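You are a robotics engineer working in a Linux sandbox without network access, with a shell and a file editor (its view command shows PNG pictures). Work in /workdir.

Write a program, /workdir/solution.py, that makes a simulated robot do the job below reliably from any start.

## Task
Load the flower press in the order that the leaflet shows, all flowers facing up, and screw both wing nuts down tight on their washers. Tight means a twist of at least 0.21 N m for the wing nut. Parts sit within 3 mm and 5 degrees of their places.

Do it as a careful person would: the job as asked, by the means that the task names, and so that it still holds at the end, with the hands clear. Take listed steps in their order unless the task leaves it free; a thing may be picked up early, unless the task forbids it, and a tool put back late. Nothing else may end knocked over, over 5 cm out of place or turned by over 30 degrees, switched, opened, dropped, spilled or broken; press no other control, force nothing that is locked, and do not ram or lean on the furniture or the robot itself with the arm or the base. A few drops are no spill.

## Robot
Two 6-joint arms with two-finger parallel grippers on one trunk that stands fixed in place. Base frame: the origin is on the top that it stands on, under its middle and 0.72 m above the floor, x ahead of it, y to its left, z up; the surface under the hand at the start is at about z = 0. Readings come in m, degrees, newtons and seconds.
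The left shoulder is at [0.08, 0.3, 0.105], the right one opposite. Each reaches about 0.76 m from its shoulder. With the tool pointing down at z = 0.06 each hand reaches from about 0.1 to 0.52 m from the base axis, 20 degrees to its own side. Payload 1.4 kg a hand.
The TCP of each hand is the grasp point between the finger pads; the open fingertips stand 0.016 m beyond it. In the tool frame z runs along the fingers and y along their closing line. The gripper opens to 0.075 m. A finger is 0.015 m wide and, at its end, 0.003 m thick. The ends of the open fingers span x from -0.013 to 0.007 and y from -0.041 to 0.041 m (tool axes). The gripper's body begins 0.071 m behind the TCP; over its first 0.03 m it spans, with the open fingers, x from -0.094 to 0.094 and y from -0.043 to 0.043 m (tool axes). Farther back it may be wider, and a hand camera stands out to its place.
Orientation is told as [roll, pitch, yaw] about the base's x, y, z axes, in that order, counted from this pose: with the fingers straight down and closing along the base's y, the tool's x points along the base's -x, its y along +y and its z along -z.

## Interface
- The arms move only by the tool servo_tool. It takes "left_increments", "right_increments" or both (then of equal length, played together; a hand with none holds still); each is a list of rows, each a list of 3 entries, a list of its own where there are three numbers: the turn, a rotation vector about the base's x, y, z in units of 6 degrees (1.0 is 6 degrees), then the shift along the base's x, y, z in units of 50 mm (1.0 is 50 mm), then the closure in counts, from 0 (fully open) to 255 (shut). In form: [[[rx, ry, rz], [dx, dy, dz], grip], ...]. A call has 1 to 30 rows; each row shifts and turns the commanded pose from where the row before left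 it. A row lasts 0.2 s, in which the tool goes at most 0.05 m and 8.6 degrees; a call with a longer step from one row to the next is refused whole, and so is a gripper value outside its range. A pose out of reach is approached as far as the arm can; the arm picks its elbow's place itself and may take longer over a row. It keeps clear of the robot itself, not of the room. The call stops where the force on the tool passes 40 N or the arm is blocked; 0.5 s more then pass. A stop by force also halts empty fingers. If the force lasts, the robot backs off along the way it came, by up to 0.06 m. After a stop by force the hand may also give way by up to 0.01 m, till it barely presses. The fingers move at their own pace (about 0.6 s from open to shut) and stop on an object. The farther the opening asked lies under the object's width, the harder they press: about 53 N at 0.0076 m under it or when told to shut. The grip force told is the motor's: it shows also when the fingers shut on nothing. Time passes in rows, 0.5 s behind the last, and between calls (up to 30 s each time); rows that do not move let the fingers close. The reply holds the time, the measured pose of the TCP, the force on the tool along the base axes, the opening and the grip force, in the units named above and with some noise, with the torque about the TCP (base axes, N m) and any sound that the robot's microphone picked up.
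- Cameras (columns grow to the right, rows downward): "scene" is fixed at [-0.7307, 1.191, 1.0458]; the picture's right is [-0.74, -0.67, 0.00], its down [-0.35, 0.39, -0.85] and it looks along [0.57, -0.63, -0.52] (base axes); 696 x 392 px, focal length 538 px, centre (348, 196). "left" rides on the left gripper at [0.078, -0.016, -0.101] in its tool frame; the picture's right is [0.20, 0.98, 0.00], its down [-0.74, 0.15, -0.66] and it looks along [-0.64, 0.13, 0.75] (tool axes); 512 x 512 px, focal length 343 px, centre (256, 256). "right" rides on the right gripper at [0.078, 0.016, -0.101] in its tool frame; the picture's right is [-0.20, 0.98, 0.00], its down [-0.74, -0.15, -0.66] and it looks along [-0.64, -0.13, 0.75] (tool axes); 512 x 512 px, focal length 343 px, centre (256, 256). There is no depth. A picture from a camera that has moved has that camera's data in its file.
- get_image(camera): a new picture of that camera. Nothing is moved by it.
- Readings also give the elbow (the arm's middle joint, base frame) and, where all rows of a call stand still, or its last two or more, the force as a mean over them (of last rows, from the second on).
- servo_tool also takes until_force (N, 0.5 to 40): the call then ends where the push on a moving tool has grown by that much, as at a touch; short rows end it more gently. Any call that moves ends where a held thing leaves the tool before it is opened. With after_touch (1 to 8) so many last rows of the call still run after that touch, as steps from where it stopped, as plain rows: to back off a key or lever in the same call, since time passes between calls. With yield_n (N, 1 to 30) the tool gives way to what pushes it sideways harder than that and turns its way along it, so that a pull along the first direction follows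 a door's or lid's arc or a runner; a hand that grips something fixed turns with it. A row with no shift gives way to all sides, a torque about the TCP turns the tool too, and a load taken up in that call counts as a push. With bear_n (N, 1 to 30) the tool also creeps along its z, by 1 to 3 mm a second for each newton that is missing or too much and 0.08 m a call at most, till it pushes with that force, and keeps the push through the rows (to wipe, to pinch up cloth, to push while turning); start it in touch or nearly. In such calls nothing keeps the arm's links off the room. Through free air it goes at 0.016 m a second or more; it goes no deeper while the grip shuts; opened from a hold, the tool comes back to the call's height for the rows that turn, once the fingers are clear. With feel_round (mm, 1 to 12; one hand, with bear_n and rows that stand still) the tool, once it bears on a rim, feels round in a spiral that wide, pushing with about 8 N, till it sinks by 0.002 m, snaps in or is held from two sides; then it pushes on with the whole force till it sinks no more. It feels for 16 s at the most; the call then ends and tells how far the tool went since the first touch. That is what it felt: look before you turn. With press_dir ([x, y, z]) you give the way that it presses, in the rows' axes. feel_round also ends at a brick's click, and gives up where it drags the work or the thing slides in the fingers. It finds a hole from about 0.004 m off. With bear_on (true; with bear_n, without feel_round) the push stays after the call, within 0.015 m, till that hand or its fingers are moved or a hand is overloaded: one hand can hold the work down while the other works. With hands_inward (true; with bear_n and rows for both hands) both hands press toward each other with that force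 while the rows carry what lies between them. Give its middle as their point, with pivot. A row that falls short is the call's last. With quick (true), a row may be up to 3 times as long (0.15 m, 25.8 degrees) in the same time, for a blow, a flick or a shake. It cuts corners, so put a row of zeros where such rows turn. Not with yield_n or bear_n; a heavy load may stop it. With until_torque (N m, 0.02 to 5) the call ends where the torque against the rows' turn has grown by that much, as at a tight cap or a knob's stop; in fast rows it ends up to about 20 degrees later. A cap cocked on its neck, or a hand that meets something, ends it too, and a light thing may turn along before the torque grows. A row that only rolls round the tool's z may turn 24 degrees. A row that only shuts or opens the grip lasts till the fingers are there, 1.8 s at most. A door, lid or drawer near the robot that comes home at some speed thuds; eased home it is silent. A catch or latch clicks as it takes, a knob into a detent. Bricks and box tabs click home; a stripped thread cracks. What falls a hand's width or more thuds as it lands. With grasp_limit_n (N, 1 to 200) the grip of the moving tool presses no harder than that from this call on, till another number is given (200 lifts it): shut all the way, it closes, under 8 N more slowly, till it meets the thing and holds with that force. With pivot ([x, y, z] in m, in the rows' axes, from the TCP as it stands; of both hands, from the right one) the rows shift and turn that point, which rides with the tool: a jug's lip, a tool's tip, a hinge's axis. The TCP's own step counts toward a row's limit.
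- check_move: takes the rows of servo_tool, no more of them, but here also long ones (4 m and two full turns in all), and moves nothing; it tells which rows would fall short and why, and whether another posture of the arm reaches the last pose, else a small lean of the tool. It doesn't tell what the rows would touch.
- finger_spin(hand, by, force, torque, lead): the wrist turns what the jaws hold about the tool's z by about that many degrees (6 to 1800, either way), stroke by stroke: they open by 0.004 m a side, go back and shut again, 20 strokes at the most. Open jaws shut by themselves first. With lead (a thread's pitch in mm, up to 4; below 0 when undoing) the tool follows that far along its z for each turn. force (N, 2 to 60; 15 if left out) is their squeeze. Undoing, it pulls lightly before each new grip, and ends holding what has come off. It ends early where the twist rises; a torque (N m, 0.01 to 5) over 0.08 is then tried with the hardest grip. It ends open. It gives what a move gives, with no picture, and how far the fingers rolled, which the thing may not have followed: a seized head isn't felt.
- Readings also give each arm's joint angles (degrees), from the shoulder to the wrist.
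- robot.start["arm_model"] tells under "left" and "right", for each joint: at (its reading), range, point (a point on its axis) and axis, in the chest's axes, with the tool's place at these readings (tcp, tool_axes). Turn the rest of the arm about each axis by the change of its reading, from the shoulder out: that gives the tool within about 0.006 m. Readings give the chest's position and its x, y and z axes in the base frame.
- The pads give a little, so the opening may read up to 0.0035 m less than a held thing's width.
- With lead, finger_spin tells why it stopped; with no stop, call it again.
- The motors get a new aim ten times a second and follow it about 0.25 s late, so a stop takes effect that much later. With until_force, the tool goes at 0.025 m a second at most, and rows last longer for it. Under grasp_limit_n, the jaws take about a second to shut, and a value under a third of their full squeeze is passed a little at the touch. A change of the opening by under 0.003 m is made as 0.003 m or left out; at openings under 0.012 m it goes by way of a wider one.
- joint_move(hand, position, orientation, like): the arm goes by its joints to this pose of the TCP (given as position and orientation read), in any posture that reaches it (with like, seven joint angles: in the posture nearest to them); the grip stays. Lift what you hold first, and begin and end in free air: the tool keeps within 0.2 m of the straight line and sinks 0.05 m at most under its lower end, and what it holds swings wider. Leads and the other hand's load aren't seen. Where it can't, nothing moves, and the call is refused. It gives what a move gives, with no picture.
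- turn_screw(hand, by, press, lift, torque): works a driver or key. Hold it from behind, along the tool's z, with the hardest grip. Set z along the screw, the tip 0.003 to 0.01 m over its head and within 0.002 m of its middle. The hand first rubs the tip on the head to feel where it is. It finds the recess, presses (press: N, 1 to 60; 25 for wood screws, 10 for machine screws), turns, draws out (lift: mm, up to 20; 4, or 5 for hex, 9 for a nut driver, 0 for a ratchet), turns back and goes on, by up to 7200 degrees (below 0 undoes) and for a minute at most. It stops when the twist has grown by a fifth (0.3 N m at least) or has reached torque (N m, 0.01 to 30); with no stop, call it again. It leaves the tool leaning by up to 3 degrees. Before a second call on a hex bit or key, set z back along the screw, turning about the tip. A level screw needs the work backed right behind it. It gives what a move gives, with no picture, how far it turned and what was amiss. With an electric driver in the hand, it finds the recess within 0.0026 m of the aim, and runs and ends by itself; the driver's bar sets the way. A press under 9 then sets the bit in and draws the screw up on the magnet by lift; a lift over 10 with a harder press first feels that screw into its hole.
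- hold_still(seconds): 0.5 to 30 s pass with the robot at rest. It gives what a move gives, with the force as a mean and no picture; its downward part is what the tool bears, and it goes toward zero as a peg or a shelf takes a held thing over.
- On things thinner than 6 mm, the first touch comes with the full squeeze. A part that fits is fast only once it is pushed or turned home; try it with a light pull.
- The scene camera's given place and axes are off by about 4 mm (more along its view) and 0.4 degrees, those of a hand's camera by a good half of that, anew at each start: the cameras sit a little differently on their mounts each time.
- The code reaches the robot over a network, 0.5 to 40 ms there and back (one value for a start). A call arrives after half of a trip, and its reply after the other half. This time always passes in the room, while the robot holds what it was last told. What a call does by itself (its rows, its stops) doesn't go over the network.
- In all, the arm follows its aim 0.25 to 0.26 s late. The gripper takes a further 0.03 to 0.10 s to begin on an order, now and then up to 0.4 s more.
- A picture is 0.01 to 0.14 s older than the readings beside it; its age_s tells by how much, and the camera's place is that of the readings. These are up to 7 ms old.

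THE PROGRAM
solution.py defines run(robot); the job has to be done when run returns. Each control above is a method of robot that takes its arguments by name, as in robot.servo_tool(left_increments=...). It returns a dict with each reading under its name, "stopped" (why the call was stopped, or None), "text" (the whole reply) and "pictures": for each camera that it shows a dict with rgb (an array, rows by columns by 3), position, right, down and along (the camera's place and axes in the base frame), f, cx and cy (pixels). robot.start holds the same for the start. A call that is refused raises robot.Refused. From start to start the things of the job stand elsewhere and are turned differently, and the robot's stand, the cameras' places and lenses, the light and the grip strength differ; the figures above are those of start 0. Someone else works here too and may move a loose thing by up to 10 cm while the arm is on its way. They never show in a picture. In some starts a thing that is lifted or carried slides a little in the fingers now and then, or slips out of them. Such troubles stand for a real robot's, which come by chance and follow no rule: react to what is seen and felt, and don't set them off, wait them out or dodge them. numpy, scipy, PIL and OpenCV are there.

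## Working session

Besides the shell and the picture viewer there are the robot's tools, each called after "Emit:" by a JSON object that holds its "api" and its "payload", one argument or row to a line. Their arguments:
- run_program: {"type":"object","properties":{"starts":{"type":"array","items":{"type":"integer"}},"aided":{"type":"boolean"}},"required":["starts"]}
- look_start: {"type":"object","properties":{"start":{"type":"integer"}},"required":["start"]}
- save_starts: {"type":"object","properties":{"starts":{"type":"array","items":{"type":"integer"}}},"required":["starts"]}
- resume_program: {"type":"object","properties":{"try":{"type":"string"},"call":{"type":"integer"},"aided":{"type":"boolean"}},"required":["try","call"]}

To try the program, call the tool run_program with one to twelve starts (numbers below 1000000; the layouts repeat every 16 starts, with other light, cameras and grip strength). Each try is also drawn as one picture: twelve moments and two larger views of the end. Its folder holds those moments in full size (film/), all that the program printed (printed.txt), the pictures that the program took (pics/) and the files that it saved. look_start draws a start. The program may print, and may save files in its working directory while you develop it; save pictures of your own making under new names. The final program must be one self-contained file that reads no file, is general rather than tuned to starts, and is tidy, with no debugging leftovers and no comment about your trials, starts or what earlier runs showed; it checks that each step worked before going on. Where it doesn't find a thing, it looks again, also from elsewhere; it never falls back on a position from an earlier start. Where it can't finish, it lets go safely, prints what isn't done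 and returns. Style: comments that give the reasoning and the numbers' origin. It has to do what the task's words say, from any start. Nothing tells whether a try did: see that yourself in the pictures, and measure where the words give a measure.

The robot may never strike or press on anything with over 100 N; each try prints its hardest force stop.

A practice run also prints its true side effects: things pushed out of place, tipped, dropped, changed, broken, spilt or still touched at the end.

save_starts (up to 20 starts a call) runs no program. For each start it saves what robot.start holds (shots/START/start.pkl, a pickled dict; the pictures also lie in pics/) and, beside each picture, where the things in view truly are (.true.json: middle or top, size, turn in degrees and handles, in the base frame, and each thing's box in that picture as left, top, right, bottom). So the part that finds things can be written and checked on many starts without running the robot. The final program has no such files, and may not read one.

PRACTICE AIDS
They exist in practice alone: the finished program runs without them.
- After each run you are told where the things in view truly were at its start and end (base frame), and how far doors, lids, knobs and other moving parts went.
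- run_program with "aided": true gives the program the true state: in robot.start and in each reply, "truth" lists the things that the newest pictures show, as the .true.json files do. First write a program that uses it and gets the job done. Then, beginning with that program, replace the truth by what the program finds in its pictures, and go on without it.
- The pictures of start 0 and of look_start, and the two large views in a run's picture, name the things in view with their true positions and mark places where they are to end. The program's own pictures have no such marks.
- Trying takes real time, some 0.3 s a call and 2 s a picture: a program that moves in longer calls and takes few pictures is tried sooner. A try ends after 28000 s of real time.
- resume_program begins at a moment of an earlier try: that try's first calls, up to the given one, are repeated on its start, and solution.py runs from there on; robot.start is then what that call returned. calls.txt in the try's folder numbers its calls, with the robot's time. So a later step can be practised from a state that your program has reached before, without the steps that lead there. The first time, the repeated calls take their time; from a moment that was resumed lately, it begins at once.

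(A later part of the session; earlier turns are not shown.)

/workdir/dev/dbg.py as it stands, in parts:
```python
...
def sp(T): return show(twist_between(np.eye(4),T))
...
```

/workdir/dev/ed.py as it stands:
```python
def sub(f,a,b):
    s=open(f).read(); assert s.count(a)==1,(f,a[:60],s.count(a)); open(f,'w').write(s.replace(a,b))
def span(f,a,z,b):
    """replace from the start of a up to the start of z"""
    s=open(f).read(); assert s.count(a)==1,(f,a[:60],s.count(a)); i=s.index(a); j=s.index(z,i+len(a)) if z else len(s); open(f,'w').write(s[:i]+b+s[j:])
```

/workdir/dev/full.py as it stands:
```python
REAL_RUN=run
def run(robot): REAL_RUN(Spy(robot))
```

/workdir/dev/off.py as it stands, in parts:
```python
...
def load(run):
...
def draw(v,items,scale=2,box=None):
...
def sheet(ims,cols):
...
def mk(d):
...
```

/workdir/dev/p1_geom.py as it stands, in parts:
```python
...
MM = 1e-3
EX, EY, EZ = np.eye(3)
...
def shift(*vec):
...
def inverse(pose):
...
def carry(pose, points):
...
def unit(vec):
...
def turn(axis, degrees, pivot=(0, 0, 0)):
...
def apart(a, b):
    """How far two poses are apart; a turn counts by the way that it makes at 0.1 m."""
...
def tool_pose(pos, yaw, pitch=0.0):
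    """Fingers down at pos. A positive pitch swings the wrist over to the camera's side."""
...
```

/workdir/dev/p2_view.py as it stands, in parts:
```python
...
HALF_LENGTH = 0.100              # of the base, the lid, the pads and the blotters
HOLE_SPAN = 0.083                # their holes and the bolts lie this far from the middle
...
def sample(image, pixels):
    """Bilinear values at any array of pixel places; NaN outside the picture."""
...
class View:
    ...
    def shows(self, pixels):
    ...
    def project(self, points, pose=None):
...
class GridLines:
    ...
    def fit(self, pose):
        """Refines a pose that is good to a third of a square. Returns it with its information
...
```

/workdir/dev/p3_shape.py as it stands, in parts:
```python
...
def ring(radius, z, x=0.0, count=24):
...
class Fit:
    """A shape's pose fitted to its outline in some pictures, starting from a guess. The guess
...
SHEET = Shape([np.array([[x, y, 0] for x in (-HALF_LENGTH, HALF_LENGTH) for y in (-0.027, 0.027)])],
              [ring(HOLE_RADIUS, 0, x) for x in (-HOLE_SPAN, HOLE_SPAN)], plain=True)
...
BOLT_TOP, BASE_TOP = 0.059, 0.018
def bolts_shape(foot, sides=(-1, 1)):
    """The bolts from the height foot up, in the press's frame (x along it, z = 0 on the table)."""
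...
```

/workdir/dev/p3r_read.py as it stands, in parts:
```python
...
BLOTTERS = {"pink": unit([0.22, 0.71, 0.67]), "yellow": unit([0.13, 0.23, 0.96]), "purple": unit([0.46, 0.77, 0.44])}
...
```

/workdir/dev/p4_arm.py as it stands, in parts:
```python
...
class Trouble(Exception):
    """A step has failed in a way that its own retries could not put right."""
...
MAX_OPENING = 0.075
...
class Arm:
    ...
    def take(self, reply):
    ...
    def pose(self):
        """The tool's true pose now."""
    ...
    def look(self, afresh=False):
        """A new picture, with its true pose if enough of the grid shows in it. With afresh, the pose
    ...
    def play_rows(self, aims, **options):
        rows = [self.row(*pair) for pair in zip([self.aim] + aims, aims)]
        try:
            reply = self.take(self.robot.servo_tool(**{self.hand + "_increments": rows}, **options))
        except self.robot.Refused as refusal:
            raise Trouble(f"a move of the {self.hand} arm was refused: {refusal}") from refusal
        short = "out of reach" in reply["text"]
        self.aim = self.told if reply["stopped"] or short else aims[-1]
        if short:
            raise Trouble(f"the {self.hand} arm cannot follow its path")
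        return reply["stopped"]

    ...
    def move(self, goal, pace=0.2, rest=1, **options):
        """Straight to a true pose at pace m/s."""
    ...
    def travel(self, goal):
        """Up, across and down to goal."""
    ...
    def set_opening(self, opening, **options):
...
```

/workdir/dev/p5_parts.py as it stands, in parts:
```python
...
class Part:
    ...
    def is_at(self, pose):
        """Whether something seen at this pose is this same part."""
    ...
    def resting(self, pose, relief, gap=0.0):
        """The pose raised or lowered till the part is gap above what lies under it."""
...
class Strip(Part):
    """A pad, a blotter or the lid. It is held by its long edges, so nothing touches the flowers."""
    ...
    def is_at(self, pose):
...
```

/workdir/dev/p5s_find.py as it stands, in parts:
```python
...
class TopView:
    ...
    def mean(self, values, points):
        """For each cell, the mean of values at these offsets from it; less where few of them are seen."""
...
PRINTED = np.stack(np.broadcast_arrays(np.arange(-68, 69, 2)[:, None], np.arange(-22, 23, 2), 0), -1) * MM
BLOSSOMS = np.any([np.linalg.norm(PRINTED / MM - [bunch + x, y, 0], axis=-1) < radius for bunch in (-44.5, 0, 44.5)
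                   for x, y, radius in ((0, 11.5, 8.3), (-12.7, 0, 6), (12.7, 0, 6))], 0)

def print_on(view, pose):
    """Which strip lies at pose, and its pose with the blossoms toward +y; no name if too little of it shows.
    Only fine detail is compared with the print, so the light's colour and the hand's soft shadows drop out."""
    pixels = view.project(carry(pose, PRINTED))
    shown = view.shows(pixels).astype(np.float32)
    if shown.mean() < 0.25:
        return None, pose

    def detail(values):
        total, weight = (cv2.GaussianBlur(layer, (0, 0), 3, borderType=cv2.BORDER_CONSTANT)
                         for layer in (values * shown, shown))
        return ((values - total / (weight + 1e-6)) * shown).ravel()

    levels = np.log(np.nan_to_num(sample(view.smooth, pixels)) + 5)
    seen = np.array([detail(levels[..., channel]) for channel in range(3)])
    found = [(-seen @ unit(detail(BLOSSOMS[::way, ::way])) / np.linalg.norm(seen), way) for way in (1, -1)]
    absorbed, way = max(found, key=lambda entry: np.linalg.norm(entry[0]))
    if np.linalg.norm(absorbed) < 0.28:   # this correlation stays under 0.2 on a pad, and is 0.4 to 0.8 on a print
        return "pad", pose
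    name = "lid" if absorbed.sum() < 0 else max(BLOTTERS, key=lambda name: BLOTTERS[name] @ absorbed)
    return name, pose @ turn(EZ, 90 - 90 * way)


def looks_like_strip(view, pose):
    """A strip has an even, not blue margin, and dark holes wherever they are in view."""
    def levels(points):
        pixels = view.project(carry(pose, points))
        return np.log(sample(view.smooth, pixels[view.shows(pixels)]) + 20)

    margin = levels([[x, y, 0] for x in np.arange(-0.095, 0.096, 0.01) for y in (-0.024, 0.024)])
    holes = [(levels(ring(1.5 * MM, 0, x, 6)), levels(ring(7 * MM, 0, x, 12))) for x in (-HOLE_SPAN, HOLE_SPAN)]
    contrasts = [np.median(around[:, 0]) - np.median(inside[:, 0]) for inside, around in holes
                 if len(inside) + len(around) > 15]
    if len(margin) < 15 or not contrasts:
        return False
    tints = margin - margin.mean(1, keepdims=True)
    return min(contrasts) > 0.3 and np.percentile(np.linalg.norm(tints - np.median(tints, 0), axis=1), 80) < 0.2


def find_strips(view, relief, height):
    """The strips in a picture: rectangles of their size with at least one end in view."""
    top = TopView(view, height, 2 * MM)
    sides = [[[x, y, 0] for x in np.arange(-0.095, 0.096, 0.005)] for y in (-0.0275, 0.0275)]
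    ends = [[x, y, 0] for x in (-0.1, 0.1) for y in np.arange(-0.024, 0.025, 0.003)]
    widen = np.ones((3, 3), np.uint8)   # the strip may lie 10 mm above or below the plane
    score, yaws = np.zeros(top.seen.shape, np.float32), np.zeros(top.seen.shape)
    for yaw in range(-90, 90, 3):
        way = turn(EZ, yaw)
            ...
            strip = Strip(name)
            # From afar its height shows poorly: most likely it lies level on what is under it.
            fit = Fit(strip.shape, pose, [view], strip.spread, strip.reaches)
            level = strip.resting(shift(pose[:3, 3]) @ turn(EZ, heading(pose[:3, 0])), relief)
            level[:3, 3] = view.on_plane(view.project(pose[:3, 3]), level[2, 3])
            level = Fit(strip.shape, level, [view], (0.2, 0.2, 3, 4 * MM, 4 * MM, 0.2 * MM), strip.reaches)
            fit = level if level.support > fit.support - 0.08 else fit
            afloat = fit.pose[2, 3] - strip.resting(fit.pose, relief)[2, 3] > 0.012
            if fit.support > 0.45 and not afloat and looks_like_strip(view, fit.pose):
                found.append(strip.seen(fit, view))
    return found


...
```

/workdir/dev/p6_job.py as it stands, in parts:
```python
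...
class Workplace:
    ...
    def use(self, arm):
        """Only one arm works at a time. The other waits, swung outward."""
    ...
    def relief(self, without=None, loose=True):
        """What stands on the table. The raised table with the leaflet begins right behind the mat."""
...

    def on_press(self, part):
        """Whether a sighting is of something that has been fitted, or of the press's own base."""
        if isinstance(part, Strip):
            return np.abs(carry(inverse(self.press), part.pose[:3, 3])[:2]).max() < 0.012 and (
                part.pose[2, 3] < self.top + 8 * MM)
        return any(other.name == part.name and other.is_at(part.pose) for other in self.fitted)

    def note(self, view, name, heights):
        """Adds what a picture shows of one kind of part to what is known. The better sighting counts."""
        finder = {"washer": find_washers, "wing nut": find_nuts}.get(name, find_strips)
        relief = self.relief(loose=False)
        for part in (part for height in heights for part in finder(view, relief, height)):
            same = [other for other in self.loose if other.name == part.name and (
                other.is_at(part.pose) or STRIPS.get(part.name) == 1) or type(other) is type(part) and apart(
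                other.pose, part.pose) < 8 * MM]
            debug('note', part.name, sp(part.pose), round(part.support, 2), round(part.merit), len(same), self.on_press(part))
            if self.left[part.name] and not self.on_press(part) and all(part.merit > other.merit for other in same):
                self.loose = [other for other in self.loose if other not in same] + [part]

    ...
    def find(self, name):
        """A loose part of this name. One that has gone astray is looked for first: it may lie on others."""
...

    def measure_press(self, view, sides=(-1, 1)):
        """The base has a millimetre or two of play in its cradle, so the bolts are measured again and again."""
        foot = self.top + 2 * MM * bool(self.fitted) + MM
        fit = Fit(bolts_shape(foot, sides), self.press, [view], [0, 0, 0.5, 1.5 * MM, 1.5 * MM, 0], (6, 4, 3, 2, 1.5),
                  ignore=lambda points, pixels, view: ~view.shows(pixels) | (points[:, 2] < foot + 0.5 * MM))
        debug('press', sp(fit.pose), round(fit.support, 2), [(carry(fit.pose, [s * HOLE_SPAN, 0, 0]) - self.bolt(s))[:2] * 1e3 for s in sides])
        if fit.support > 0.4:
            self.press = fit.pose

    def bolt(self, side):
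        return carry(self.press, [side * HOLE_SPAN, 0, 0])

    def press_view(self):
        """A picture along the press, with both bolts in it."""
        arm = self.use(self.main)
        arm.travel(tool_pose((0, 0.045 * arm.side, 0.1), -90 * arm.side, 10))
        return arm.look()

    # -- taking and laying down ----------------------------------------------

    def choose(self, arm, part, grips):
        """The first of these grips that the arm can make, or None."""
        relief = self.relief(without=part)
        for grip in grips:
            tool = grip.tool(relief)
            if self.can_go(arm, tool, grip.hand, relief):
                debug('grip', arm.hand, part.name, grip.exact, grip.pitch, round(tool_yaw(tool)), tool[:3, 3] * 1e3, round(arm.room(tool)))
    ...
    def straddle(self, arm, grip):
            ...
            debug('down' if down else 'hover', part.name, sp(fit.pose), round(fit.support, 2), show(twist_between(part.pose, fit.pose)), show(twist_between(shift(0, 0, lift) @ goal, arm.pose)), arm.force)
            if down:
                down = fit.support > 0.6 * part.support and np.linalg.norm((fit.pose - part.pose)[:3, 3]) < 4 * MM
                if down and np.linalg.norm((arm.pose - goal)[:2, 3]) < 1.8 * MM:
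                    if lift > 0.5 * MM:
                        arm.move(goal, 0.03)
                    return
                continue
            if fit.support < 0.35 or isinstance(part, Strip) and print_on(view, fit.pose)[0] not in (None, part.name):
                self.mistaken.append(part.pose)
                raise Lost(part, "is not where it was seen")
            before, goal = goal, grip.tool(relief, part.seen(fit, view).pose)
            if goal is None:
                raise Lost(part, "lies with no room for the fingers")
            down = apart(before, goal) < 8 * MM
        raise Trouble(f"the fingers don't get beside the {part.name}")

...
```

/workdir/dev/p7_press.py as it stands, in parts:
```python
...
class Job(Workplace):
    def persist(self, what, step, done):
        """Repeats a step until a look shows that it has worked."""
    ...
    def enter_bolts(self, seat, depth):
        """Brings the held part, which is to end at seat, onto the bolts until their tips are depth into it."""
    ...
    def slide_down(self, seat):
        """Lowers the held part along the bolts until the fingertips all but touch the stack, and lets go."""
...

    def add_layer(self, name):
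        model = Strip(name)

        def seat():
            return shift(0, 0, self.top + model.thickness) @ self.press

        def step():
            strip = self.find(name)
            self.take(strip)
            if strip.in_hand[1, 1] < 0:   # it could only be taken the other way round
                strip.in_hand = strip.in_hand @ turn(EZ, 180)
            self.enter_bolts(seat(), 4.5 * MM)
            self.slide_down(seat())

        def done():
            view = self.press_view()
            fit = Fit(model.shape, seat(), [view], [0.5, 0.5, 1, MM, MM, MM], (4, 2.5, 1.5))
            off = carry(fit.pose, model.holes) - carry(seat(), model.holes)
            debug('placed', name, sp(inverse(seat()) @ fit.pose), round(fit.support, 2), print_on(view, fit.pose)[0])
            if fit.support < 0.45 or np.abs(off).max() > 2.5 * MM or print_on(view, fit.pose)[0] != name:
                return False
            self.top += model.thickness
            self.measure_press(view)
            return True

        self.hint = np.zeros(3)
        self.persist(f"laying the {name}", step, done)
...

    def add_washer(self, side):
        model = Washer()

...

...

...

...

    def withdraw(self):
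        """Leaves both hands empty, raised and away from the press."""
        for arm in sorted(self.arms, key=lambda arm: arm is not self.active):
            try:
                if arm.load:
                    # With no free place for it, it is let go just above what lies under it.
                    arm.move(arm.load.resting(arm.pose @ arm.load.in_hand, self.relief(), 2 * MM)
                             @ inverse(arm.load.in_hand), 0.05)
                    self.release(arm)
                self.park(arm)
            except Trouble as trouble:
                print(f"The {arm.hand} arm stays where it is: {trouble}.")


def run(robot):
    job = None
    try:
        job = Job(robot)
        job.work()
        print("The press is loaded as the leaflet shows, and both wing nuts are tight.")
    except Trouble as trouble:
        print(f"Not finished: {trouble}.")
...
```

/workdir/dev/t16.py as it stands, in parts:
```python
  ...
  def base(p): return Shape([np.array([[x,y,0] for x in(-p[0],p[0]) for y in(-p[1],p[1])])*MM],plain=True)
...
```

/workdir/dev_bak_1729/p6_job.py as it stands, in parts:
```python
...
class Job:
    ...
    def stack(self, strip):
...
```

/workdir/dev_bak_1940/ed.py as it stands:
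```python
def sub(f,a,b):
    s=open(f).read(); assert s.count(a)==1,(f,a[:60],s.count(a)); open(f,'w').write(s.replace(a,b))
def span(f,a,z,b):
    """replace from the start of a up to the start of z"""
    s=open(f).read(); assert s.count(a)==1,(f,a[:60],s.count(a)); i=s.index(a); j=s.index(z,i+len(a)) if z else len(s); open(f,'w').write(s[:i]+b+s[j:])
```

```bash
cd /workdir/runs; grep -B4 "no room" 031_start117/debug.txt 031_start115/debug.txt | cut -c1-230; echo; grep -n -E "note" 031_start117/debug.txt | awk '{print $4}' | sort | uniq -c; echo; awk '/\[66 /,/\[86 /' 031_start113/debug.txt | grep -v look | cut -c1-150 | head -40
```

```text
031_start117/debug.txt-[103 #412] press [ -0.    -0.   -89.98   0.47  -0.08   0.  ] 0.54 [array([ 0.08, -0.29]), array([ 0.13, -0.29])]
031_start117/debug.txt-[103 #412] DONE laying the pink 556.0
031_start117/debug.txt-[103 #413] grip left pad True 15 0 [ -49.29 -148.64   34.62] 27
031_start117/debug.txt-[104 #416] hover pad [  -7.6    -0.48   -0.15  -32.87 -144.93   20.94] 0.57 [-7.63 -0.51 -0.36 -3.92  3.63  1.92] [0.3  0.03 0.18 0.33 0.71 0.87] [ 0.3 -2.   1.6]
031_start117/debug.txt:[104 #416] RECOVER the pad lies with no room for the fingers
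--
031_start115/debug.txt-[122 #471] note yellow [   0.07   -0.19    0.      0.09 -307.94   17.13] 0.77 347 1 False
031_start115/debug.txt-[122 #475] look 123 r look_at UNFIXED
031_start115/debug.txt-[123 #478] grip left pad True 15 0 [ -50.59 -149.91   33.93] 27
031_start115/debug.txt-[124 #481] hover pad [  -5.84   -0.54   -0.04  -30.43 -144.85   19.8 ] 0.56 [-5.76 -0.54  0.39 -0.17  5.22  0.81] [ 0.05  0.04 -0.26 -0.21 -1.38  2.24] [-0.9  0.6  2.5]
031_start115/debug.txt:[124 #481] RECOVER the pad lies with no room for the fingers

     22 lid
    218 pad
     23 pink
     54 purple
     78 yellow
```

```bash
cd /workdir/dev; cat > /tmp/a.py <<'E'
exec(open('/workdir/dev/off.py').read())
S=pickle.load(open('/tmp/set.pkl','rb')); P=pickle.load(open('/tmp/placed.pkl','rb'))
def meas(view,pose):
    pixels = view.project(carry(pose, PRINTED)); shown = view.shows(pixels).astype(np.float32)
    if shown.mean()<.25: return None
    def detail(values):
        total, weight = (cv2.GaussianBlur(layer, (0, 0), 3, borderType=cv2.BORDER_CONSTANT) for layer in (values * shown, shown))
        return ((values - total / (weight + 1e-6)) * shown)
    L=np.log(np.nan_to_num(sample(view.smooth, pixels)) + 5)
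    D=np.stack([detail(L[...,c]) for c in range(3)],-1)
    ok=shown>0
    rough=np.percentile(np.linalg.norm(D,axis=-1)[ok],80)
    g=np.abs(np.diff(cv2.blur(D[...,1],(1,11)),2,axis=1))[ok[:,1:-1]]
    return rough,np.median(g),np.median((L[...,0]-L[...,2])[ok]),np.median((L[...,0]-L[...,1])[ok])
R={}
for o in S:
    if o['kind']=='placed' or (o['kind']=='note' and o['run'][:3]!='031'): continue
    v=mk(o['d'])
    r=meas(v,o['pose'])
    if r: R.setdefault((o['true'],o['kind']),[]).append(r)
    r=meas(v,o['pose']@shift(.033,0,0))
    if r and o['true']!='pad': R.setdefault((o['true'],'shifted'),[]).append(r)
for o in P:
    if o['run'][-3:]=='118' or o['run'].startswith('026'): continue
    name=o['said'] if o['on'] else o['prev']
    r=meas(mk(o['d']),shift(0,0,o['top']+o['on']*Strip(o['said']).thickness)@o['press']); R.setdefault((name,'placed'),[]).append(r)
for k in sorted(R):
    a=np.array(R[k])*[100,1000,1,1]; print(k,len(a),a.min(0),np.median(a,0),a.max(0))
E
python3 /tmp/a.py
```

```text
('base', 'placed') 11 [ 9.51 36.36  0.7   0.21] [ 9.73 38.96  0.72  0.24] [11.1  57.45  0.75  0.28]
('lid', 'hover') 5 [50.81 60.43  0.92  0.38] [54.51 65.13  1.14  0.44] [59.22 69.06  1.21  0.46]
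('lid', 'note') 7 [32.11 39.59  0.59  0.21] [40.99 48.61  0.81  0.32] [43.97 54.97  0.94  0.37]
('lid', 'placed') 4 [13.55 15.9   0.2   0.11] [17.11 19.44  0.3   0.14] [26.56 30.15  0.44  0.18]
('lid', 'shifted') 12 [29.15 40.49  0.67  0.24] [39.15 62.5   0.95  0.37] [52.73 69.4   1.23  0.48]
('pad', 'hover') 55 [3.04 3.08 0.59 0.16] [4.64 4.8  0.93 0.32] [36.89 12.54  1.04  0.37]
('pad', 'note') 81 [1.18 0.74 0.32 0.09] [1.83 1.37 0.53 0.15] [2.84 3.82 0.74 0.22]
('pad', 'placed') 53 [2.39 1.97 0.42 0.1 ] [2.92 3.56 0.6  0.19] [5.15 5.9  0.87 0.29]
('pink', 'hover') 9 [11.77 16.58  0.01  0.06] [15.41 22.06  0.1   0.1 ] [27.47 38.53  0.19  0.15]
('pink', 'note') 29 [11.87  8.55  0.03  0.07] [16.93 13.48  0.07  0.1 ] [19.43 19.88  0.1   0.11]
('pink', 'placed') 12 [ 9.74 11.91  0.01  0.05] [15.38 17.99  0.1   0.09] [18.51 24.16  0.19  0.14]
('pink', 'shifted') 38 [9.44 5.16 0.   0.05] [15.18  9.84  0.08  0.1 ] [22.77 17.41  0.19  0.14]
('purple', 'hover') 8 [26.71 40.32 -0.03  0.05] [29.9  44.93  0.01  0.09] [39.58 56.19  0.12  0.15]
('purple', 'note') 40 [19.53 14.37 -0.06  0.06] [25.03 18.24 -0.02  0.09] [31.99 27.61  0.02  0.13]
('purple', 'placed') 17 [13.65 17.02 -0.03  0.04] [16.65 23.08  0.02  0.07] [25.31 33.26  0.12  0.13]
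('purple', 'shifted') 48 [19.3  13.26 -0.06  0.04] [24.61 18.06 -0.02  0.09] [32.1  30.01  0.13  0.14]
('yellow', 'hover') 9 [38.51 13.57  0.24  0.02] [42.35 20.26  0.29  0.04] [46.73 26.92  0.48  0.08]
('yellow', 'note') 30 [28.17  8.57  0.19  0.02] [32.49 11.88  0.21  0.04] [36.   17.77  0.36  0.06]
('yellow', 'placed') 17 [17.57  5.59  0.12  0.01] [22.67 10.29  0.23  0.05] [29.   11.61  0.27  0.1 ]
('yellow', 'shifted') 39 [23.12  6.27  0.21  0.02] [27.26  9.89  0.27  0.04] [36.46 15.16  0.47  0.08]
```

```bash
cd /workdir/dev; cat >> /tmp/a.py <<'E'
ims=[]
for o in S:
    if o['kind']=='hover' and o['true']=='pad':
        v=mk(o['d']); r=meas(v,o['pose'])
        if r[0]>.058: print(o['run'],o['k'],r,sp(o['pose'])); ims.append(draw(v,[(SHEET,o['pose'])],1))
sheet(ims[:6],3)
E
python3 /tmp/a.py | tail -n +18
```

```text
('yellow', 'note') 30 [28.17  8.57  0.19  0.02] [32.49 11.88  0.21  0.04] [36.   17.77  0.36  0.06]
('yellow', 'placed') 17 [17.57  5.59  0.12  0.01] [22.67 10.29  0.23  0.05] [29.   11.61  0.27  0.1 ]
('yellow', 'shifted') 39 [23.12  6.27  0.21  0.02] [27.26  9.89  0.27  0.04] [36.46 15.16  0.47  0.08]
031_start112 17 (np.float32(0.05970266), np.float32(0.006344231), np.float32(0.8264971), np.float32(0.3058343)) [  0.05  -0.02   0.    -0.23 145.05  19.03]
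031_start115 28 (np.float32(0.05803677), np.float32(0.00620131), np.float32(0.996089), np.float32(0.3632989)) [  0.23   0.03  -0.07  -0.44 227.11  19.37]
031_start115 60 (np.float32(0.060470834), np.float32(0.006511124), np.float32(1.0138917), np.float32(0.37413597)) [  0.36   0.01  -0.05  -0.46 309.1   19.44]
031_start115 92 (np.float32(0.058617845), np.float32(0.0058994293), np.float32(1.0439463), np.float32(0.37231016)) [  0.03  -0.08   0.06  -0.41 391.43  20.41]
031_start117 17 (np.float32(0.060338374), np.float32(0.0067446018), np.float32(0.93358564), np.float32(0.35256958)) [  0.27   0.     0.01  -0.26 145.03  19.13]
031_start117 28 (np.float32(0.061071016), np.float32(0.00818426), np.float32(0.93760204), np.float32(0.35165834)) [  0.23   0.06  -0.04  -0.36 227.06  19.26]
031_start117 60 (np.float32(0.058273055), np.float32(0.0067438646), np.float32(0.94263554), np.float32(0.35551834)) [  0.14   0.05  -0.07  -0.39 309.06  19.25]
031_start117 203 (np.float32(0.058315806), np.float32(0.0077534597), np.float32(0.9372897), np.float32(0.3507681)) [  0.16   0.04  -0.01  -0.4  227.09  19.37]
031_start117 249 (np.float32(0.060142044), np.float32(0.0069525456), np.float32(0.9475064), np.float32(0.35877228)) [  0.3   -0.24   0.02  -0.42 309.15  19.52]
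031_start117 281 (np.float32(0.06265679), np.float32(0.0075532305), np.float32(0.9523301), np.float32(0.36027956)) [  0.36  -0.16   0.05  -0.43 309.15  19.44]
031_start117 313 (np.float32(0.060756817), np.float32(0.0066589443), np.float32(0.93338585), np.float32(0.34992886)) [  0.24   0.05  -0.03  -0.34 145.11  19.22]
031_start117 345 (np.float32(0.060193937), np.float32(0.0071238633), np.float32(0.93299675), np.float32(0.35414028)) [  0.07   0.08  -0.01  -0.35 145.08  19.23]
031_start117 377 (np.float32(0.059937075), np.float32(0.0073445067), np.float32(0.95417166), np.float32(0.36244917)) [  0.38  -0.23   0.06  -0.34 309.07  19.31]
031_start117 409 (np.float32(0.05824429), np.float32(0.006687685), np.float32(0.9428897), np.float32(0.35802555)) [  0.35  -0.2    0.05  -0.38 309.09  19.41]
031_start118 30 (np.float32(0.36892024), np.float32(0.012544673), np.float32(0.80341053), np.float32(0.31875896)) [  4.15  -0.07  -0.05   0.06 144.79  20.71]
```

View /tmp/s.png

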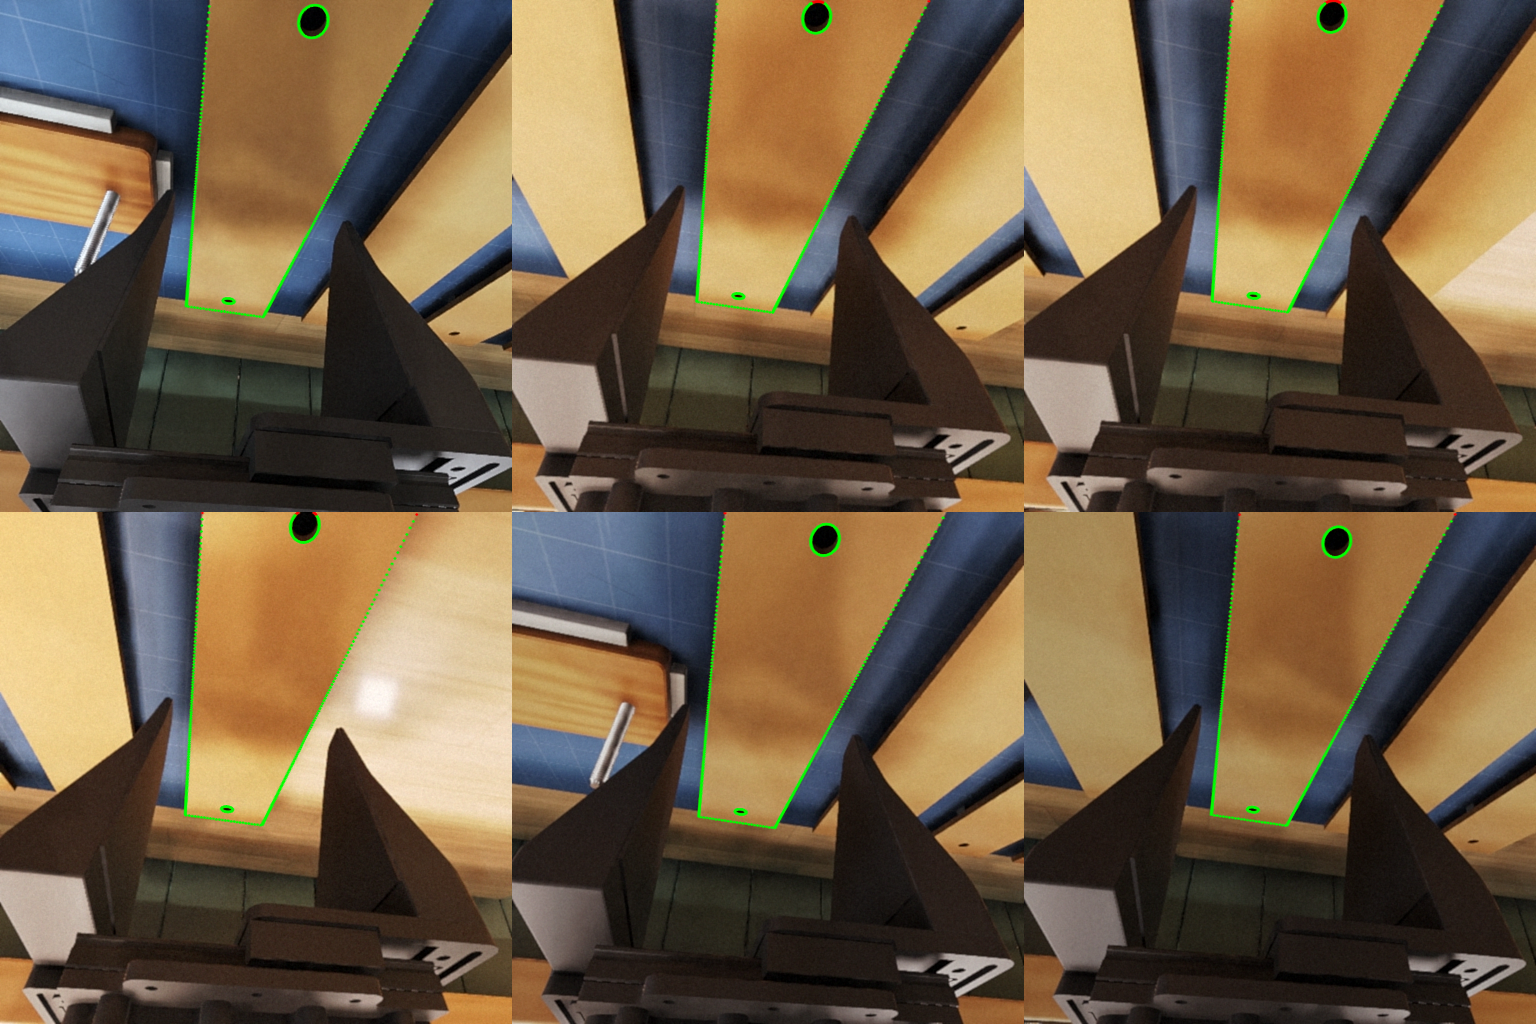

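```bash
cd /workdir/dev; cat > /tmp/a.py <<'E'
exec(open('/workdir/dev/off.py').read())
S=pickle.load(open('/tmp/set.pkl','rb')); P=pickle.load(open('/tmp/placed.pkl','rb'))
def meas(view,pose):
    pixels = view.project(carry(pose, PRINTED)); shown = view.shows(pixels).astype(np.float32)
    if shown.mean()<.25: return None
    def detail(values,s):
        total, weight = (cv2.GaussianBlur(layer, (0, 0), s, borderType=cv2.BORDER_CONSTANT) for layer in (values * shown, shown))
        return ((values - total / (weight + 1e-6)) * shown)
    L=np.log(np.nan_to_num(sample(view.smooth, pixels)) + 5)
    out=[]
    for s in(1,1.5):
        D=np.stack([detail(L[...,c],s) for c in range(3)],-1)
        out+=list(np.percentile(np.linalg.norm(D,axis=-1)[shown>0],(80,90)))
    return out
R={}
for o in S:
    if o['kind']=='placed' or (o['kind']=='note' and o['run'][:3]!='031') or (o['run'][-3:]=='118' and o['k']>16): continue
    v=mk(o['d'])
    r=meas(v,o['pose'])
    if r: R.setdefault((o['true'],o['kind']),[]).append(r)
    r=meas(v,o['pose']@shift(.033,0,0))
    if r and o['true']=='pink': R.setdefault((o['true'],'shifted'),[]).append(r)
for o in P:
    if o['run'][-3:]=='118' or o['run'].startswith('026'): continue
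    name=o['said'] if o['on'] else o['prev']
    r=meas(mk(o['d']),shift(0,0,o['top']+o['on']*Strip(o['said']).thickness)@o['press']); R.setdefault((name,'placed'),[]).append(r)
for k in sorted(R):
    a=np.array(R[k])*100; print(k,len(a),a.max(0) if k[0]=='pad' else a.min(0))
E
python3 /tmp/a.py
```

```text
('base', 'placed') 11 [4.66 5.75 6.59 7.99]
('lid', 'hover') 5 [23.18 33.59 33.79 44.76]
('lid', 'note') 7 [15.36 20.37 21.84 27.69]
('lid', 'placed') 4 [ 6.01 10.07  8.73 13.52]
('pad', 'hover') 53 [2.69 3.58 3.5  4.7 ]
('pad', 'note') 81 [1.51 3.   1.8  4.62]
('pad', 'placed') 53 [2.07 2.72 2.73 3.45]
('pink', 'hover') 9 [ 6.1   9.45  8.14 12.62]
('pink', 'note') 29 [ 5.31  8.64  7.97 12.21]
('pink', 'placed') 12 [ 4.72  7.58  6.74 10.08]
('pink', 'shifted') 38 [ 4.6   7.26  6.45 10.14]
('purple', 'hover') 8 [15.12 24.05 20.86 31.29]
('purple', 'note') 40 [ 8.78 13.75 13.14 20.06]
('purple', 'placed') 17 [ 7.01 11.12  9.82 15.95]
('yellow', 'hover') 9 [16.9  25.92 24.55 36.28]
('yellow', 'note') 30 [11.56 16.99 17.65 25.66]
('yellow', 'placed') 17 [ 7.79 12.78 11.76 18.04]
```

```bash
cd /workdir/dev; cat > /tmp/e.py <<'E'
import sys; sys.path.insert(0,'/workdir/dev')
from ed import *
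span('p5s_find.py','def print_on(view, pose):','def find_strips','''def print_on(view, pose):
    """Which strip lies at pose, or None if none clearly does, and its pose with the blossoms toward +y.
    Only fine detail is judged, so the light's colour and the hand's soft shadows drop out."""
    pixels = view.project(carry(pose, PRINTED))
    shown = view.shows(pixels)
    if shown.mean() < 0.25:
        return None, pose

    def detail(layers, cells):
        weight, *totals = (cv2.GaussianBlur(np.float32(layer * shown), (0, 0), cells, borderType=cv2.BORDER_CONSTANT)
                           for layer in (1, *layers))
        return (layers - np.array(totals) / (weight + 1e-6))[:, shown]

    levels = np.moveaxis(np.log(np.nan_to_num(sample(view.smooth, pixels)) + 5), 2, 0)
    seen = detail(levels, 3)
    likeness = unit(detail(np.array([BLOSSOMS, BLOSSOMS[::-1, ::-1]]), 3)) @ -seen.T / np.linalg.norm(seen)
    way = np.linalg.norm(likeness, axis=1).argmax()
    if np.linalg.norm(likeness[way]) > 0.28:   # this correlation stays under 0.2 on a pad, and is 0.4 to 0.8 on a print
        name = max(BLOTTERS, key=lambda name: BLOTTERS[name] @ likeness[way])
        return "lid" if likeness[way].sum() < 0 else name, pose @ turn(EZ, 180 * way)
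    # A pad is smooth: it has up to 0.047 of this, the grain of the base 0.08, a print that is out of place 0.1.
    return "pad" if np.percentile(np.linalg.norm(detail(levels, 1.5), axis=0), 90) < 0.063 else None, pose


def looks_like_strip(view, pose):
    """A strip has a margin of one tint, and holes wherever they are in view."""
    def levels(points):
        pixels = view.project(carry(pose, points))
        return np.log(sample(view.smooth, pixels[view.shows(pixels)]) + 20)

    margin = levels([[x, y, 0] for x in np.arange(-0.095, 0.096, 0.01) for y in (-0.024, 0.024)])
    holes = [(levels(ring(1.5 * MM, 0, x, 6)), levels(ring(7 * MM, 0, x, 12))) for x in (-HOLE_SPAN, HOLE_SPAN)]
    contrasts = [(np.median(around, 0) - np.median(inside, 0)).max() for inside, around in holes
                 if len(inside) + len(around) > 15]
    if len(margin) < 15 or not contrasts:
        return False
    tints = margin - margin.mean(1, keepdims=True)
    debug('strip?', min(contrasts), np.percentile(np.linalg.norm(tints - np.median(tints, 0), axis=1), 80)) if VERBOSE else None
    return min(contrasts) > 0.3 and np.percentile(np.linalg.norm(tints - np.median(tints, 0), axis=1), 80) < 0.2


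''')
E
python3 /tmp/e.py; cat > /tmp/a.py <<'E'
exec(open('/workdir/dev/off.py').read())
S=pickle.load(open('/tmp/set.pkl','rb')); P=pickle.load(open('/tmp/placed.pkl','rb'))
VERBOSE=True; L=[]
def debug(*a): L.append(a[1:])
R={}
for o in S:
    if o['kind']=='placed' or (o['kind']=='note' and o['run'][:3]!='031'): continue
    v=mk(o['d']); n=print_on(v,o['pose'])[0]
    if n!=o['true']: print('WRONG',o['run'],o['k'],o['kind'],o['true'],n)
    L.clear(); ok=looks_like_strip(v,o['pose'])
    if L: R.setdefault((o['true'],o['kind']),[]).append(L[0])
for k in sorted(R): a=np.array(R[k]); print(k,len(a),a.min(0),np.median(a,0),a.max(0))
B={}
for o in P:
    if o['run'][-3:]=='118' or o['run'].startswith('026') or (o['run'][-3:]=='119' and o['k']>23): continue
    v=mk(o['d']); s=Strip(o['said']); seat=shift(0,0,o['top']+s.thickness)@o['press']
    f=Fit(s.shape,seat,[v],[0.1,0.1,1,MM,MM,.2*MM],(4,2.5,1.5)); n=print_on(v,f.pose)[0]
    if (n==o['said'])!=o['on']: print('PLACED WRONG',o['run'],o['k'],o['said'],o['on'],n)
    if o['on']:
        foot=seat[2,3]+MM
        B.setdefault(o['said'],[]).append([Fit(bolts_shape(foot,[sd]),o['press'],[v],[0,0,0.5,1.5*MM,1.5*MM,0],(4,2.5,1.5),ignore=lambda points,pixels,view:~view.shows(pixels)|(points[:,2]<foot+.5*MM)).support for sd in(-1,1)]+[Fit(bolts_shape(foot,[sd]),o['press']@shift(0,.012,0),[v],[0,0,0.5,1.5*MM,1.5*MM,0],(4,2.5,1.5),ignore=lambda points,pixels,view:~view.shows(pixels)|(points[:,2]<foot+.5*MM)).support for sd in(-1,1)])
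for k in B: a=np.array(B[k]); print(k,len(a),a.min(0),np.median(a,0),a.max(0))
E
python3 /tmp/a.py
```

```text
WRONG 031_start114 7 note lid None
WRONG 031_start118 30 hover pad None
WRONG 031_start119 7 note lid None
('lid', 'hover') 5 [1.08 0.09] [1.15 0.11] [1.36 0.16]
('lid', 'note') 7 [0.31 0.07] [1.12 0.14] [1.35 0.18]
('pad', 'hover') 55 [0.55 0.06] [1.32 0.1 ] [1.54 0.2 ]
('pad', 'note') 41 [0.01 0.03] [1.01 0.05] [1.63 0.2 ]
('pink', 'hover') 9 [0.39 0.01] [0.49 0.01] [0.85 0.02]
('pink', 'note') 29 [0.25 0.01] [0.56 0.01] [0.84 0.03]
('purple', 'hover') 8 [0.71 0.  ] [0.85 0.01] [1.17 0.02]
('yellow', 'hover') 9 [0.91 0.03] [1.23 0.06] [1.47 0.07]
('yellow', 'note') 30 [0.45 0.01] [1.03 0.04] [1.47 0.09]
pad 35 [0.42 0.35 0.   0.  ] [0.59 0.55 0.01 0.05] [0.67 0.72 0.08 0.1 ]
pink 9 [0.59 0.4  0.   0.04] [0.66 0.54 0.01 0.06] [0.71 0.62 0.02 0.09]
yellow 10 [0.55 0.4  0.   0.  ] [0.61 0.49 0.   0.03] [0.7  0.66 0.04 0.06]
purple 16 [0.54 0.47 0.   0.02] [0.63 0.64 0.02 0.04] [0.7  0.68 0.04 0.09]
lid 4 [0.5  0.57 0.02 0.09] [0.64 0.64 0.05 0.16] [0.67 0.73 0.07 0.21]
```

```bash
cd /workdir/dev; cat > /tmp/e.py <<'E'
import sys; sys.path.insert(0,'/workdir/dev')
from ed import *
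span('p5s_find.py','def looks_like_strip(view, pose):','def find_strips','''def levels_on(view, pose, points):
    """The logarithms of the colours at those points of a part that are in view."""
    pixels = view.project(carry(pose, points))
    return np.log(sample(view.smooth, pixels[view.shows(pixels)]) + 20)


def holes_show(view, pose):
    """Whether a strip's holes are in view where they belong. Its long edges alone would fit anywhere along it."""
    holes = [[levels_on(view, pose, ring(radius * MM, 0, x, count)) for radius, count in ((1.5, 6), (7, 12))]
             for x in (-HOLE_SPAN, HOLE_SPAN)]
    return min(((np.median(around, 0) - np.median(inside, 0)).max() for inside, around in holes
                if len(inside) + len(around) > 15), default=0) > 0.25


def even_margin(view, pose):
    """Whether a strip has one tint all along its edges, as it does unless something covers it."""
    margin = levels_on(view, pose, [[x, y, 0] for x in np.arange(-0.095, 0.096, 0.01) for y in (-0.024, 0.024)])
    tints = margin - margin.mean(1, keepdims=True)
    return len(margin) > 14 and np.percentile(np.linalg.norm(tints - np.median(tints, 0), axis=1), 80) < 0.22


''')
sub('p5s_find.py','''            if fit.support > 0.45 and not afloat and looks_like_strip(view, fit.pose):''','''            if fit.support > 0.45 and not afloat and holes_show(view, fit.pose) and even_margin(view, fit.pose):''')
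E
python3 /tmp/e.py; cd ../runs; grep -h -E "RECOVER" 02[0-9]*/debug.txt 030*/debug.txt | sed -E 's/^\[[^]]*\] //' | sort | uniq -c | sort -rn | head -20; python3 - <<'E'
import re,glob,numpy as np
for f in sorted(glob.glob('/workdir/runs/0[23]*/debug.txt')):
    for l in open(f):
        m=re.match(r'\[(\d+) #\d+\] (hover|down) (.*?) \[([^\]]*)\] ([\d.]+) \[([^\]]*)\]',l)
        if m:
            a=np.array(m[6].split(),float)
            if np.linalg.norm(a[3:5])>4.5 or float(m[5])<.4: print(f[14:26],m[1],m[2],m[3],m[5],a)
E
```

```text
      5 RECOVER there is no room for the fingers beside the wing nut
      5 RECOVER the pad lies where neither hand gets at it
      5 RECOVER no purple is to be found
      3 RECOVER the left hand does not reach [-0.04 -0.23  0.05]
      2 RECOVER the pad has slipped out of the left hand
      1 RECOVER the yellow was missed by the left hand
      1 RECOVER the yellow lies where neither hand gets at it
      1 RECOVER the yellow has slipped out of the right hand
      1 RECOVER the wing nut was missed by the right hand
      1 RECOVER the wing nut is not on its bolt
      1 RECOVER the purple was missed by the left hand
      1 RECOVER the pad is no longer where it was
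      1 RECOVER the pad does not show in the left handTraceback (most recent call last):
  File "<stdin>", line 6, in <module>
ValueError: could not convert string to float: '-2.03,'
```

```bash
cd /workdir/runs; python3 - <<'E'
import re,glob,numpy as np
n=0
for f in sorted(glob.glob('/workdir/runs/0[23]*/debug.txt')):
    for l in open(f):
        m=re.match(r'\[(\d+) #\d+\] (hover|down) (.*?) \[([^\]]*)\] ([\d.]+) \[([^\]]*)\]',l)
        if m:
            n+=1
            a=np.array(m[6].replace(',',' ').split(),float)
            if np.linalg.norm(a[3:5])>4.5 or float(m[5])<.4: print(f[14:26],m[1],m[2],m[3],m[5],a)
print(n)
E
grep -h -B4 -A6 -E "was missed|no longer" 027_start98/debug.txt | cut -c1-170 | head -60; ls 025_start100
```

```text
021_start8/d 4 down -1 nut 0.1 [-2.03  1.3   0.72]
030_start110 40 down wing nut 0.39 [ 0.05  0.08  0.1   0.21 -0.04 -0.03]
031_start114 84 hover purple 0.41 [ 0.52 -0.36 -0.18  0.72  8.08  3.87]
031_start114 121 hover pad 0.45 [-0.74  3.17 -0.01 -7.02 -3.29 -4.27]
031_start115 124 hover pad 0.56 [-5.76 -0.54  0.39 -0.17  5.22  0.81]
031_start117 104 hover pad 0.57 [-7.63 -0.51 -0.36 -3.92  3.63  1.92]
031_start118 17 hover pad 0.48 [-0.39  1.51 -0.07  2.88  5.75 -0.79]
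031_start119 37 down pad 0.22 [-1.65  0.36 -0.08 -1.12 -0.62  8.44]
031_start119 38 hover pad 0.66 [ 0.16  0.35 -0.12  0.51  5.52  0.47]
144
[37 #179] grip left yellow True 15 0 [ -38.85 -227.     28.63] 11
[37 #182] look 38 l pick [-0.04 -0.04 -0.27 -2.64  0.74 -1.49]
[38 #182] hover yellow [  -0.02    0.03    0.04   -0.62 -227.94   17.27] 0.75
[38 #189] closed [ 1.37 -0.12 -0.44 -2.12 -6.57 -0.22] 0.0341 3.7
[38 #190] RECOVER the yellow was missed by the left hand
[39 #194] placed yellow [-0.11 -0.3  -0.02 -1.16 -0.2  -1.39] 0.53 pad
[40 #198] note yellow [  -0.32   -0.12    1.4     0.02 -239.96   17.26] 0.86 1006 0 False
[40 #198] note purple [  -0.05   -0.14    0.04   -0.15 -145.1    17.13] 0.88 846 1 False
[40 #199] grip right yellow True 15 1 [ -20.82 -240.41   27.85] 38
[40 #200] move to [   0.    0.    0.    0. -227.   18.]
[41 #203] hover yellow [   0.16   -0.42    1.55    0.04 -240.25   17.03] 0.85
--
[63 #332] note purple [  0.05  -0.06 -90.03  -0.81   1.54  36.03] 0.72 279 0 True
[63 #332] note pad [  -4.92    4.97  -89.84 -113.87  112.15   38.97] 0.64 506 0 False
[63 #335] grip left pad True 15 -90 [-112.94  132.48   47.63] 33
[64 #338] hover pad [  -4.59    5.15  -89.85 -115.44  107.18   39.83] 0.13
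[64 #338] RECOVER the pad is no longer where it was
[65 #342] placed pad [ 0.06  0.34 -0.13 -0.52 -0.27  1.96] 0.32 purple
[71 #367] note pad [ -0.54   0.14  -0.08  -0.7  391.49  19.82] 0.74 579 0 False
[71 #368] grip left pad True 15 0 [-21.03 391.6   28.56] 42
[72 #372] hover pad [  0.01  -0.35   0.17  -0.52 391.05  19.44] 0.61
[72 #379] closed [-0.11  0.05  0.17 -0.89  0.58  1.23] 0.0537 7.4
[73 #380] gripped [ 0.   -0.32 -0.17  0.46  1.33 -0.58] 0.61 [   0.33 -165.29   -0.19  -16.13   -0.09   12.87]
calls.txt
debug.txt
film
film.png
kin.pkl
log.pkl
moves.pkl
pics
printed.txt
replies.txt
solution.py
```

```bash
cd /workdir/dev; cat > /tmp/e.py <<'E'
import sys; sys.path.insert(0,'/workdir/dev')
from ed import *
sub('p4_arm.py','''        if short:
            raise Trouble(f"the {self.hand} arm cannot follow its path")''','''        if short and apart(self.told, aims[-1]) > 0.02:
            raise Trouble(f"the {self.hand} arm cannot follow its path")''')
span('p6_job.py','    def on_press(self, part):','    def note(self','''    def on_press(self, part):
        """Whether a sighting is of something that has been fitted, or of the press's own base.
        A loose strip can hang on one bolt by a hole. It can't hang on both, or be pierced elsewhere."""
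        if not isinstance(part, Strip):
            return any(other.name == part.name and other.is_at(part.pose) for other in self.fitted)
        normal, holes = part.pose[:3, 2], 0
        for side in (-1, 1):
            height = (part.pose[:3, 3] - self.bolt(side)) @ normal / normal[2]
            x, y, _ = np.abs(carry(inverse(part.pose), self.bolt(side) + height * EZ))
            if height < BOLT_TOP - 6 * MM and x < HALF_LENGTH and y < part.width / 2:
                holes += 1 if np.hypot(x - HOLE_SPAN, y) < 6 * MM else 2
        return holes > 1

''')
span('p6_job.py','    def measure_press(self','    def bolt(self','''    def fit_bolts(self, view, foot, sides=(-1, 1)):
        """The press's pose, fitted to what shows of its bolts above the height foot."""
        return Fit(bolts_shape(foot + MM, sides), self.press, [view], [0, 0, 0.5, 1.5 * MM, 1.5 * MM, 0],
                   (6, 4, 3, 2, 1.5),
                   ignore=lambda points, pixels, view: ~view.shows(pixels) | (points[:, 2] < foot + 1.5 * MM))

    def measure_press(self, view, sides=(-1, 1)):
        """The base has a millimetre or two of play in its cradle, so the bolts are measured again and again."""
        fit = self.fit_bolts(view, self.top + 2 * MM * bool(self.fitted), sides)
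        debug('press', sp(fit.pose), round(fit.support, 2), [(carry(fit.pose, [s * HOLE_SPAN, 0, 0]) - self.bolt(s))[:2] * 1e3 for s in sides])
        if fit.support > 0.4:
            self.press = fit.pose

''')
sub('p6_job.py','''            if fit.support < 0.35 or isinstance(part, Strip) and print_on(view, fit.pose)[0] not in (None, part.name):
''','''            if fit.support < 0.35 or isinstance(part, Strip) and not is_strip(part.name, view, fit):
''')
sub('p5s_find.py','''def find_strips(view''','''def is_strip(name, view, fit):
    """Whether a fit is of the strip of this name. A hard shadow may mar a pad's face; then its outline must be good."""
    seen = print_on(view, fit.pose)[0]
    return holes_show(view, fit.pose) and (seen == name or seen is None and name == "pad" and fit.support > 0.55)


def find_strips(view''')
span('p7_press.py','    def add_layer(self, name):','    def add_washer','''    def lies_on_stack(self, strip, seat, view):
        """Whether a picture shows a strip's face and outline at seat, with both bolts standing out of it."""
        fit = Fit(strip.shape, seat, [view], [0.1, 0.1, 1, MM, MM, 0.2 * MM], (4, 2.5, 1.5))
        bolts = [self.fit_bolts(view, seat[2, 3], [side]).support for side in (-1, 1)]
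        debug('placed', strip.name, sp(inverse(seat) @ fit.pose), round(fit.support, 2), print_on(view, fit.pose)[0], np.array(bolts))
        return fit.support > 0.36 and min(bolts) > 0.25 and print_on(view, fit.pose)[0] == strip.name

    def add_layer(self, name):
        model, let_go = Strip(name), False

        def seat():
            return shift(0, 0, self.top + model.thickness) @ self.press

        def step():
            nonlocal let_go
            let_go, strip = False, self.find(name)
            self.take(strip)
            if strip.in_hand[1, 1] < 0:   # it could only be taken the other way round
                strip.in_hand = strip.in_hand @ turn(EZ, 180)
            self.enter_bolts(seat(), 4.5 * MM)
            self.slide_down(seat())
            let_go = True

        def done():
            # One that has slipped out may have fallen onto the bolts. One that was let go there gets more looks.
            for aside in (0, 0.04, -0.04)[:3 if let_go else 1]:
                view = self.press_view(aside)
                if self.lies_on_stack(model, seat(), view):
                    self.top += model.thickness
                    self.measure_press(view)
                    return True
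            if let_go:
                self.stray, self.hint = name, np.zeros(3)
            return False

        self.hint = np.zeros(3)
        self.persist(f"laying the {name}", step, done)
        self.left[name] -= 1

''')
span('p6_job.py','    def press_view(self):','    # -- taking','''    def press_view(self, aside=0.0):
        """A picture along the press, with both bolts in it."""
        arm = self.use(self.main)
        arm.travel(tool_pose((aside / 4, 0.05 * arm.side, 0.1), (300 * aside - 90) * arm.side, 10))
        return arm.look()

''')
span('p7_press.py','    def withdraw(self):','def run(robot)','''    def withdraw(self):
        """Leaves both hands empty, raised and away from the press."""
        for arm in sorted(self.arms, key=lambda arm: arm is not self.active):
            for step in (self.put_down, self.open_hand, self.park):
                try:
                    step(arm)
                except Trouble as trouble:
                    print(f"While the {arm.hand} arm withdrew, {trouble}.")

    def put_down(self, arm):
        """With no free place for a held part, it is lowered to just above what lies under it."""
        if arm.load:
            arm.move(arm.load.resting(arm.pose @ arm.load.in_hand, self.relief(), 2 * MM) @ inverse(arm.load.in_hand), 0.05)

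    @staticmethod
    def open_hand(arm):
        arm.load = None
        arm.set_opening(MAX_OPENING)


''')
E
python3 /tmp/e.py; python3 build.py dbg.py full.py && echo ok; python3 - <<'E'
import json,glob
for n in (4,):
    for f in glob.glob(f'/workdir/shots/{n}/**/*scene*.true.json',recursive=True):
        t=json.load(open(f)); t=t['things'] if isinstance(t,dict) else t
        print([(x['name'],x['centre']) for x in t if 'nut' in x['name']])
E
```

```text
ok
[('wing nut', [0.14, 0.143, 0.005])]
```

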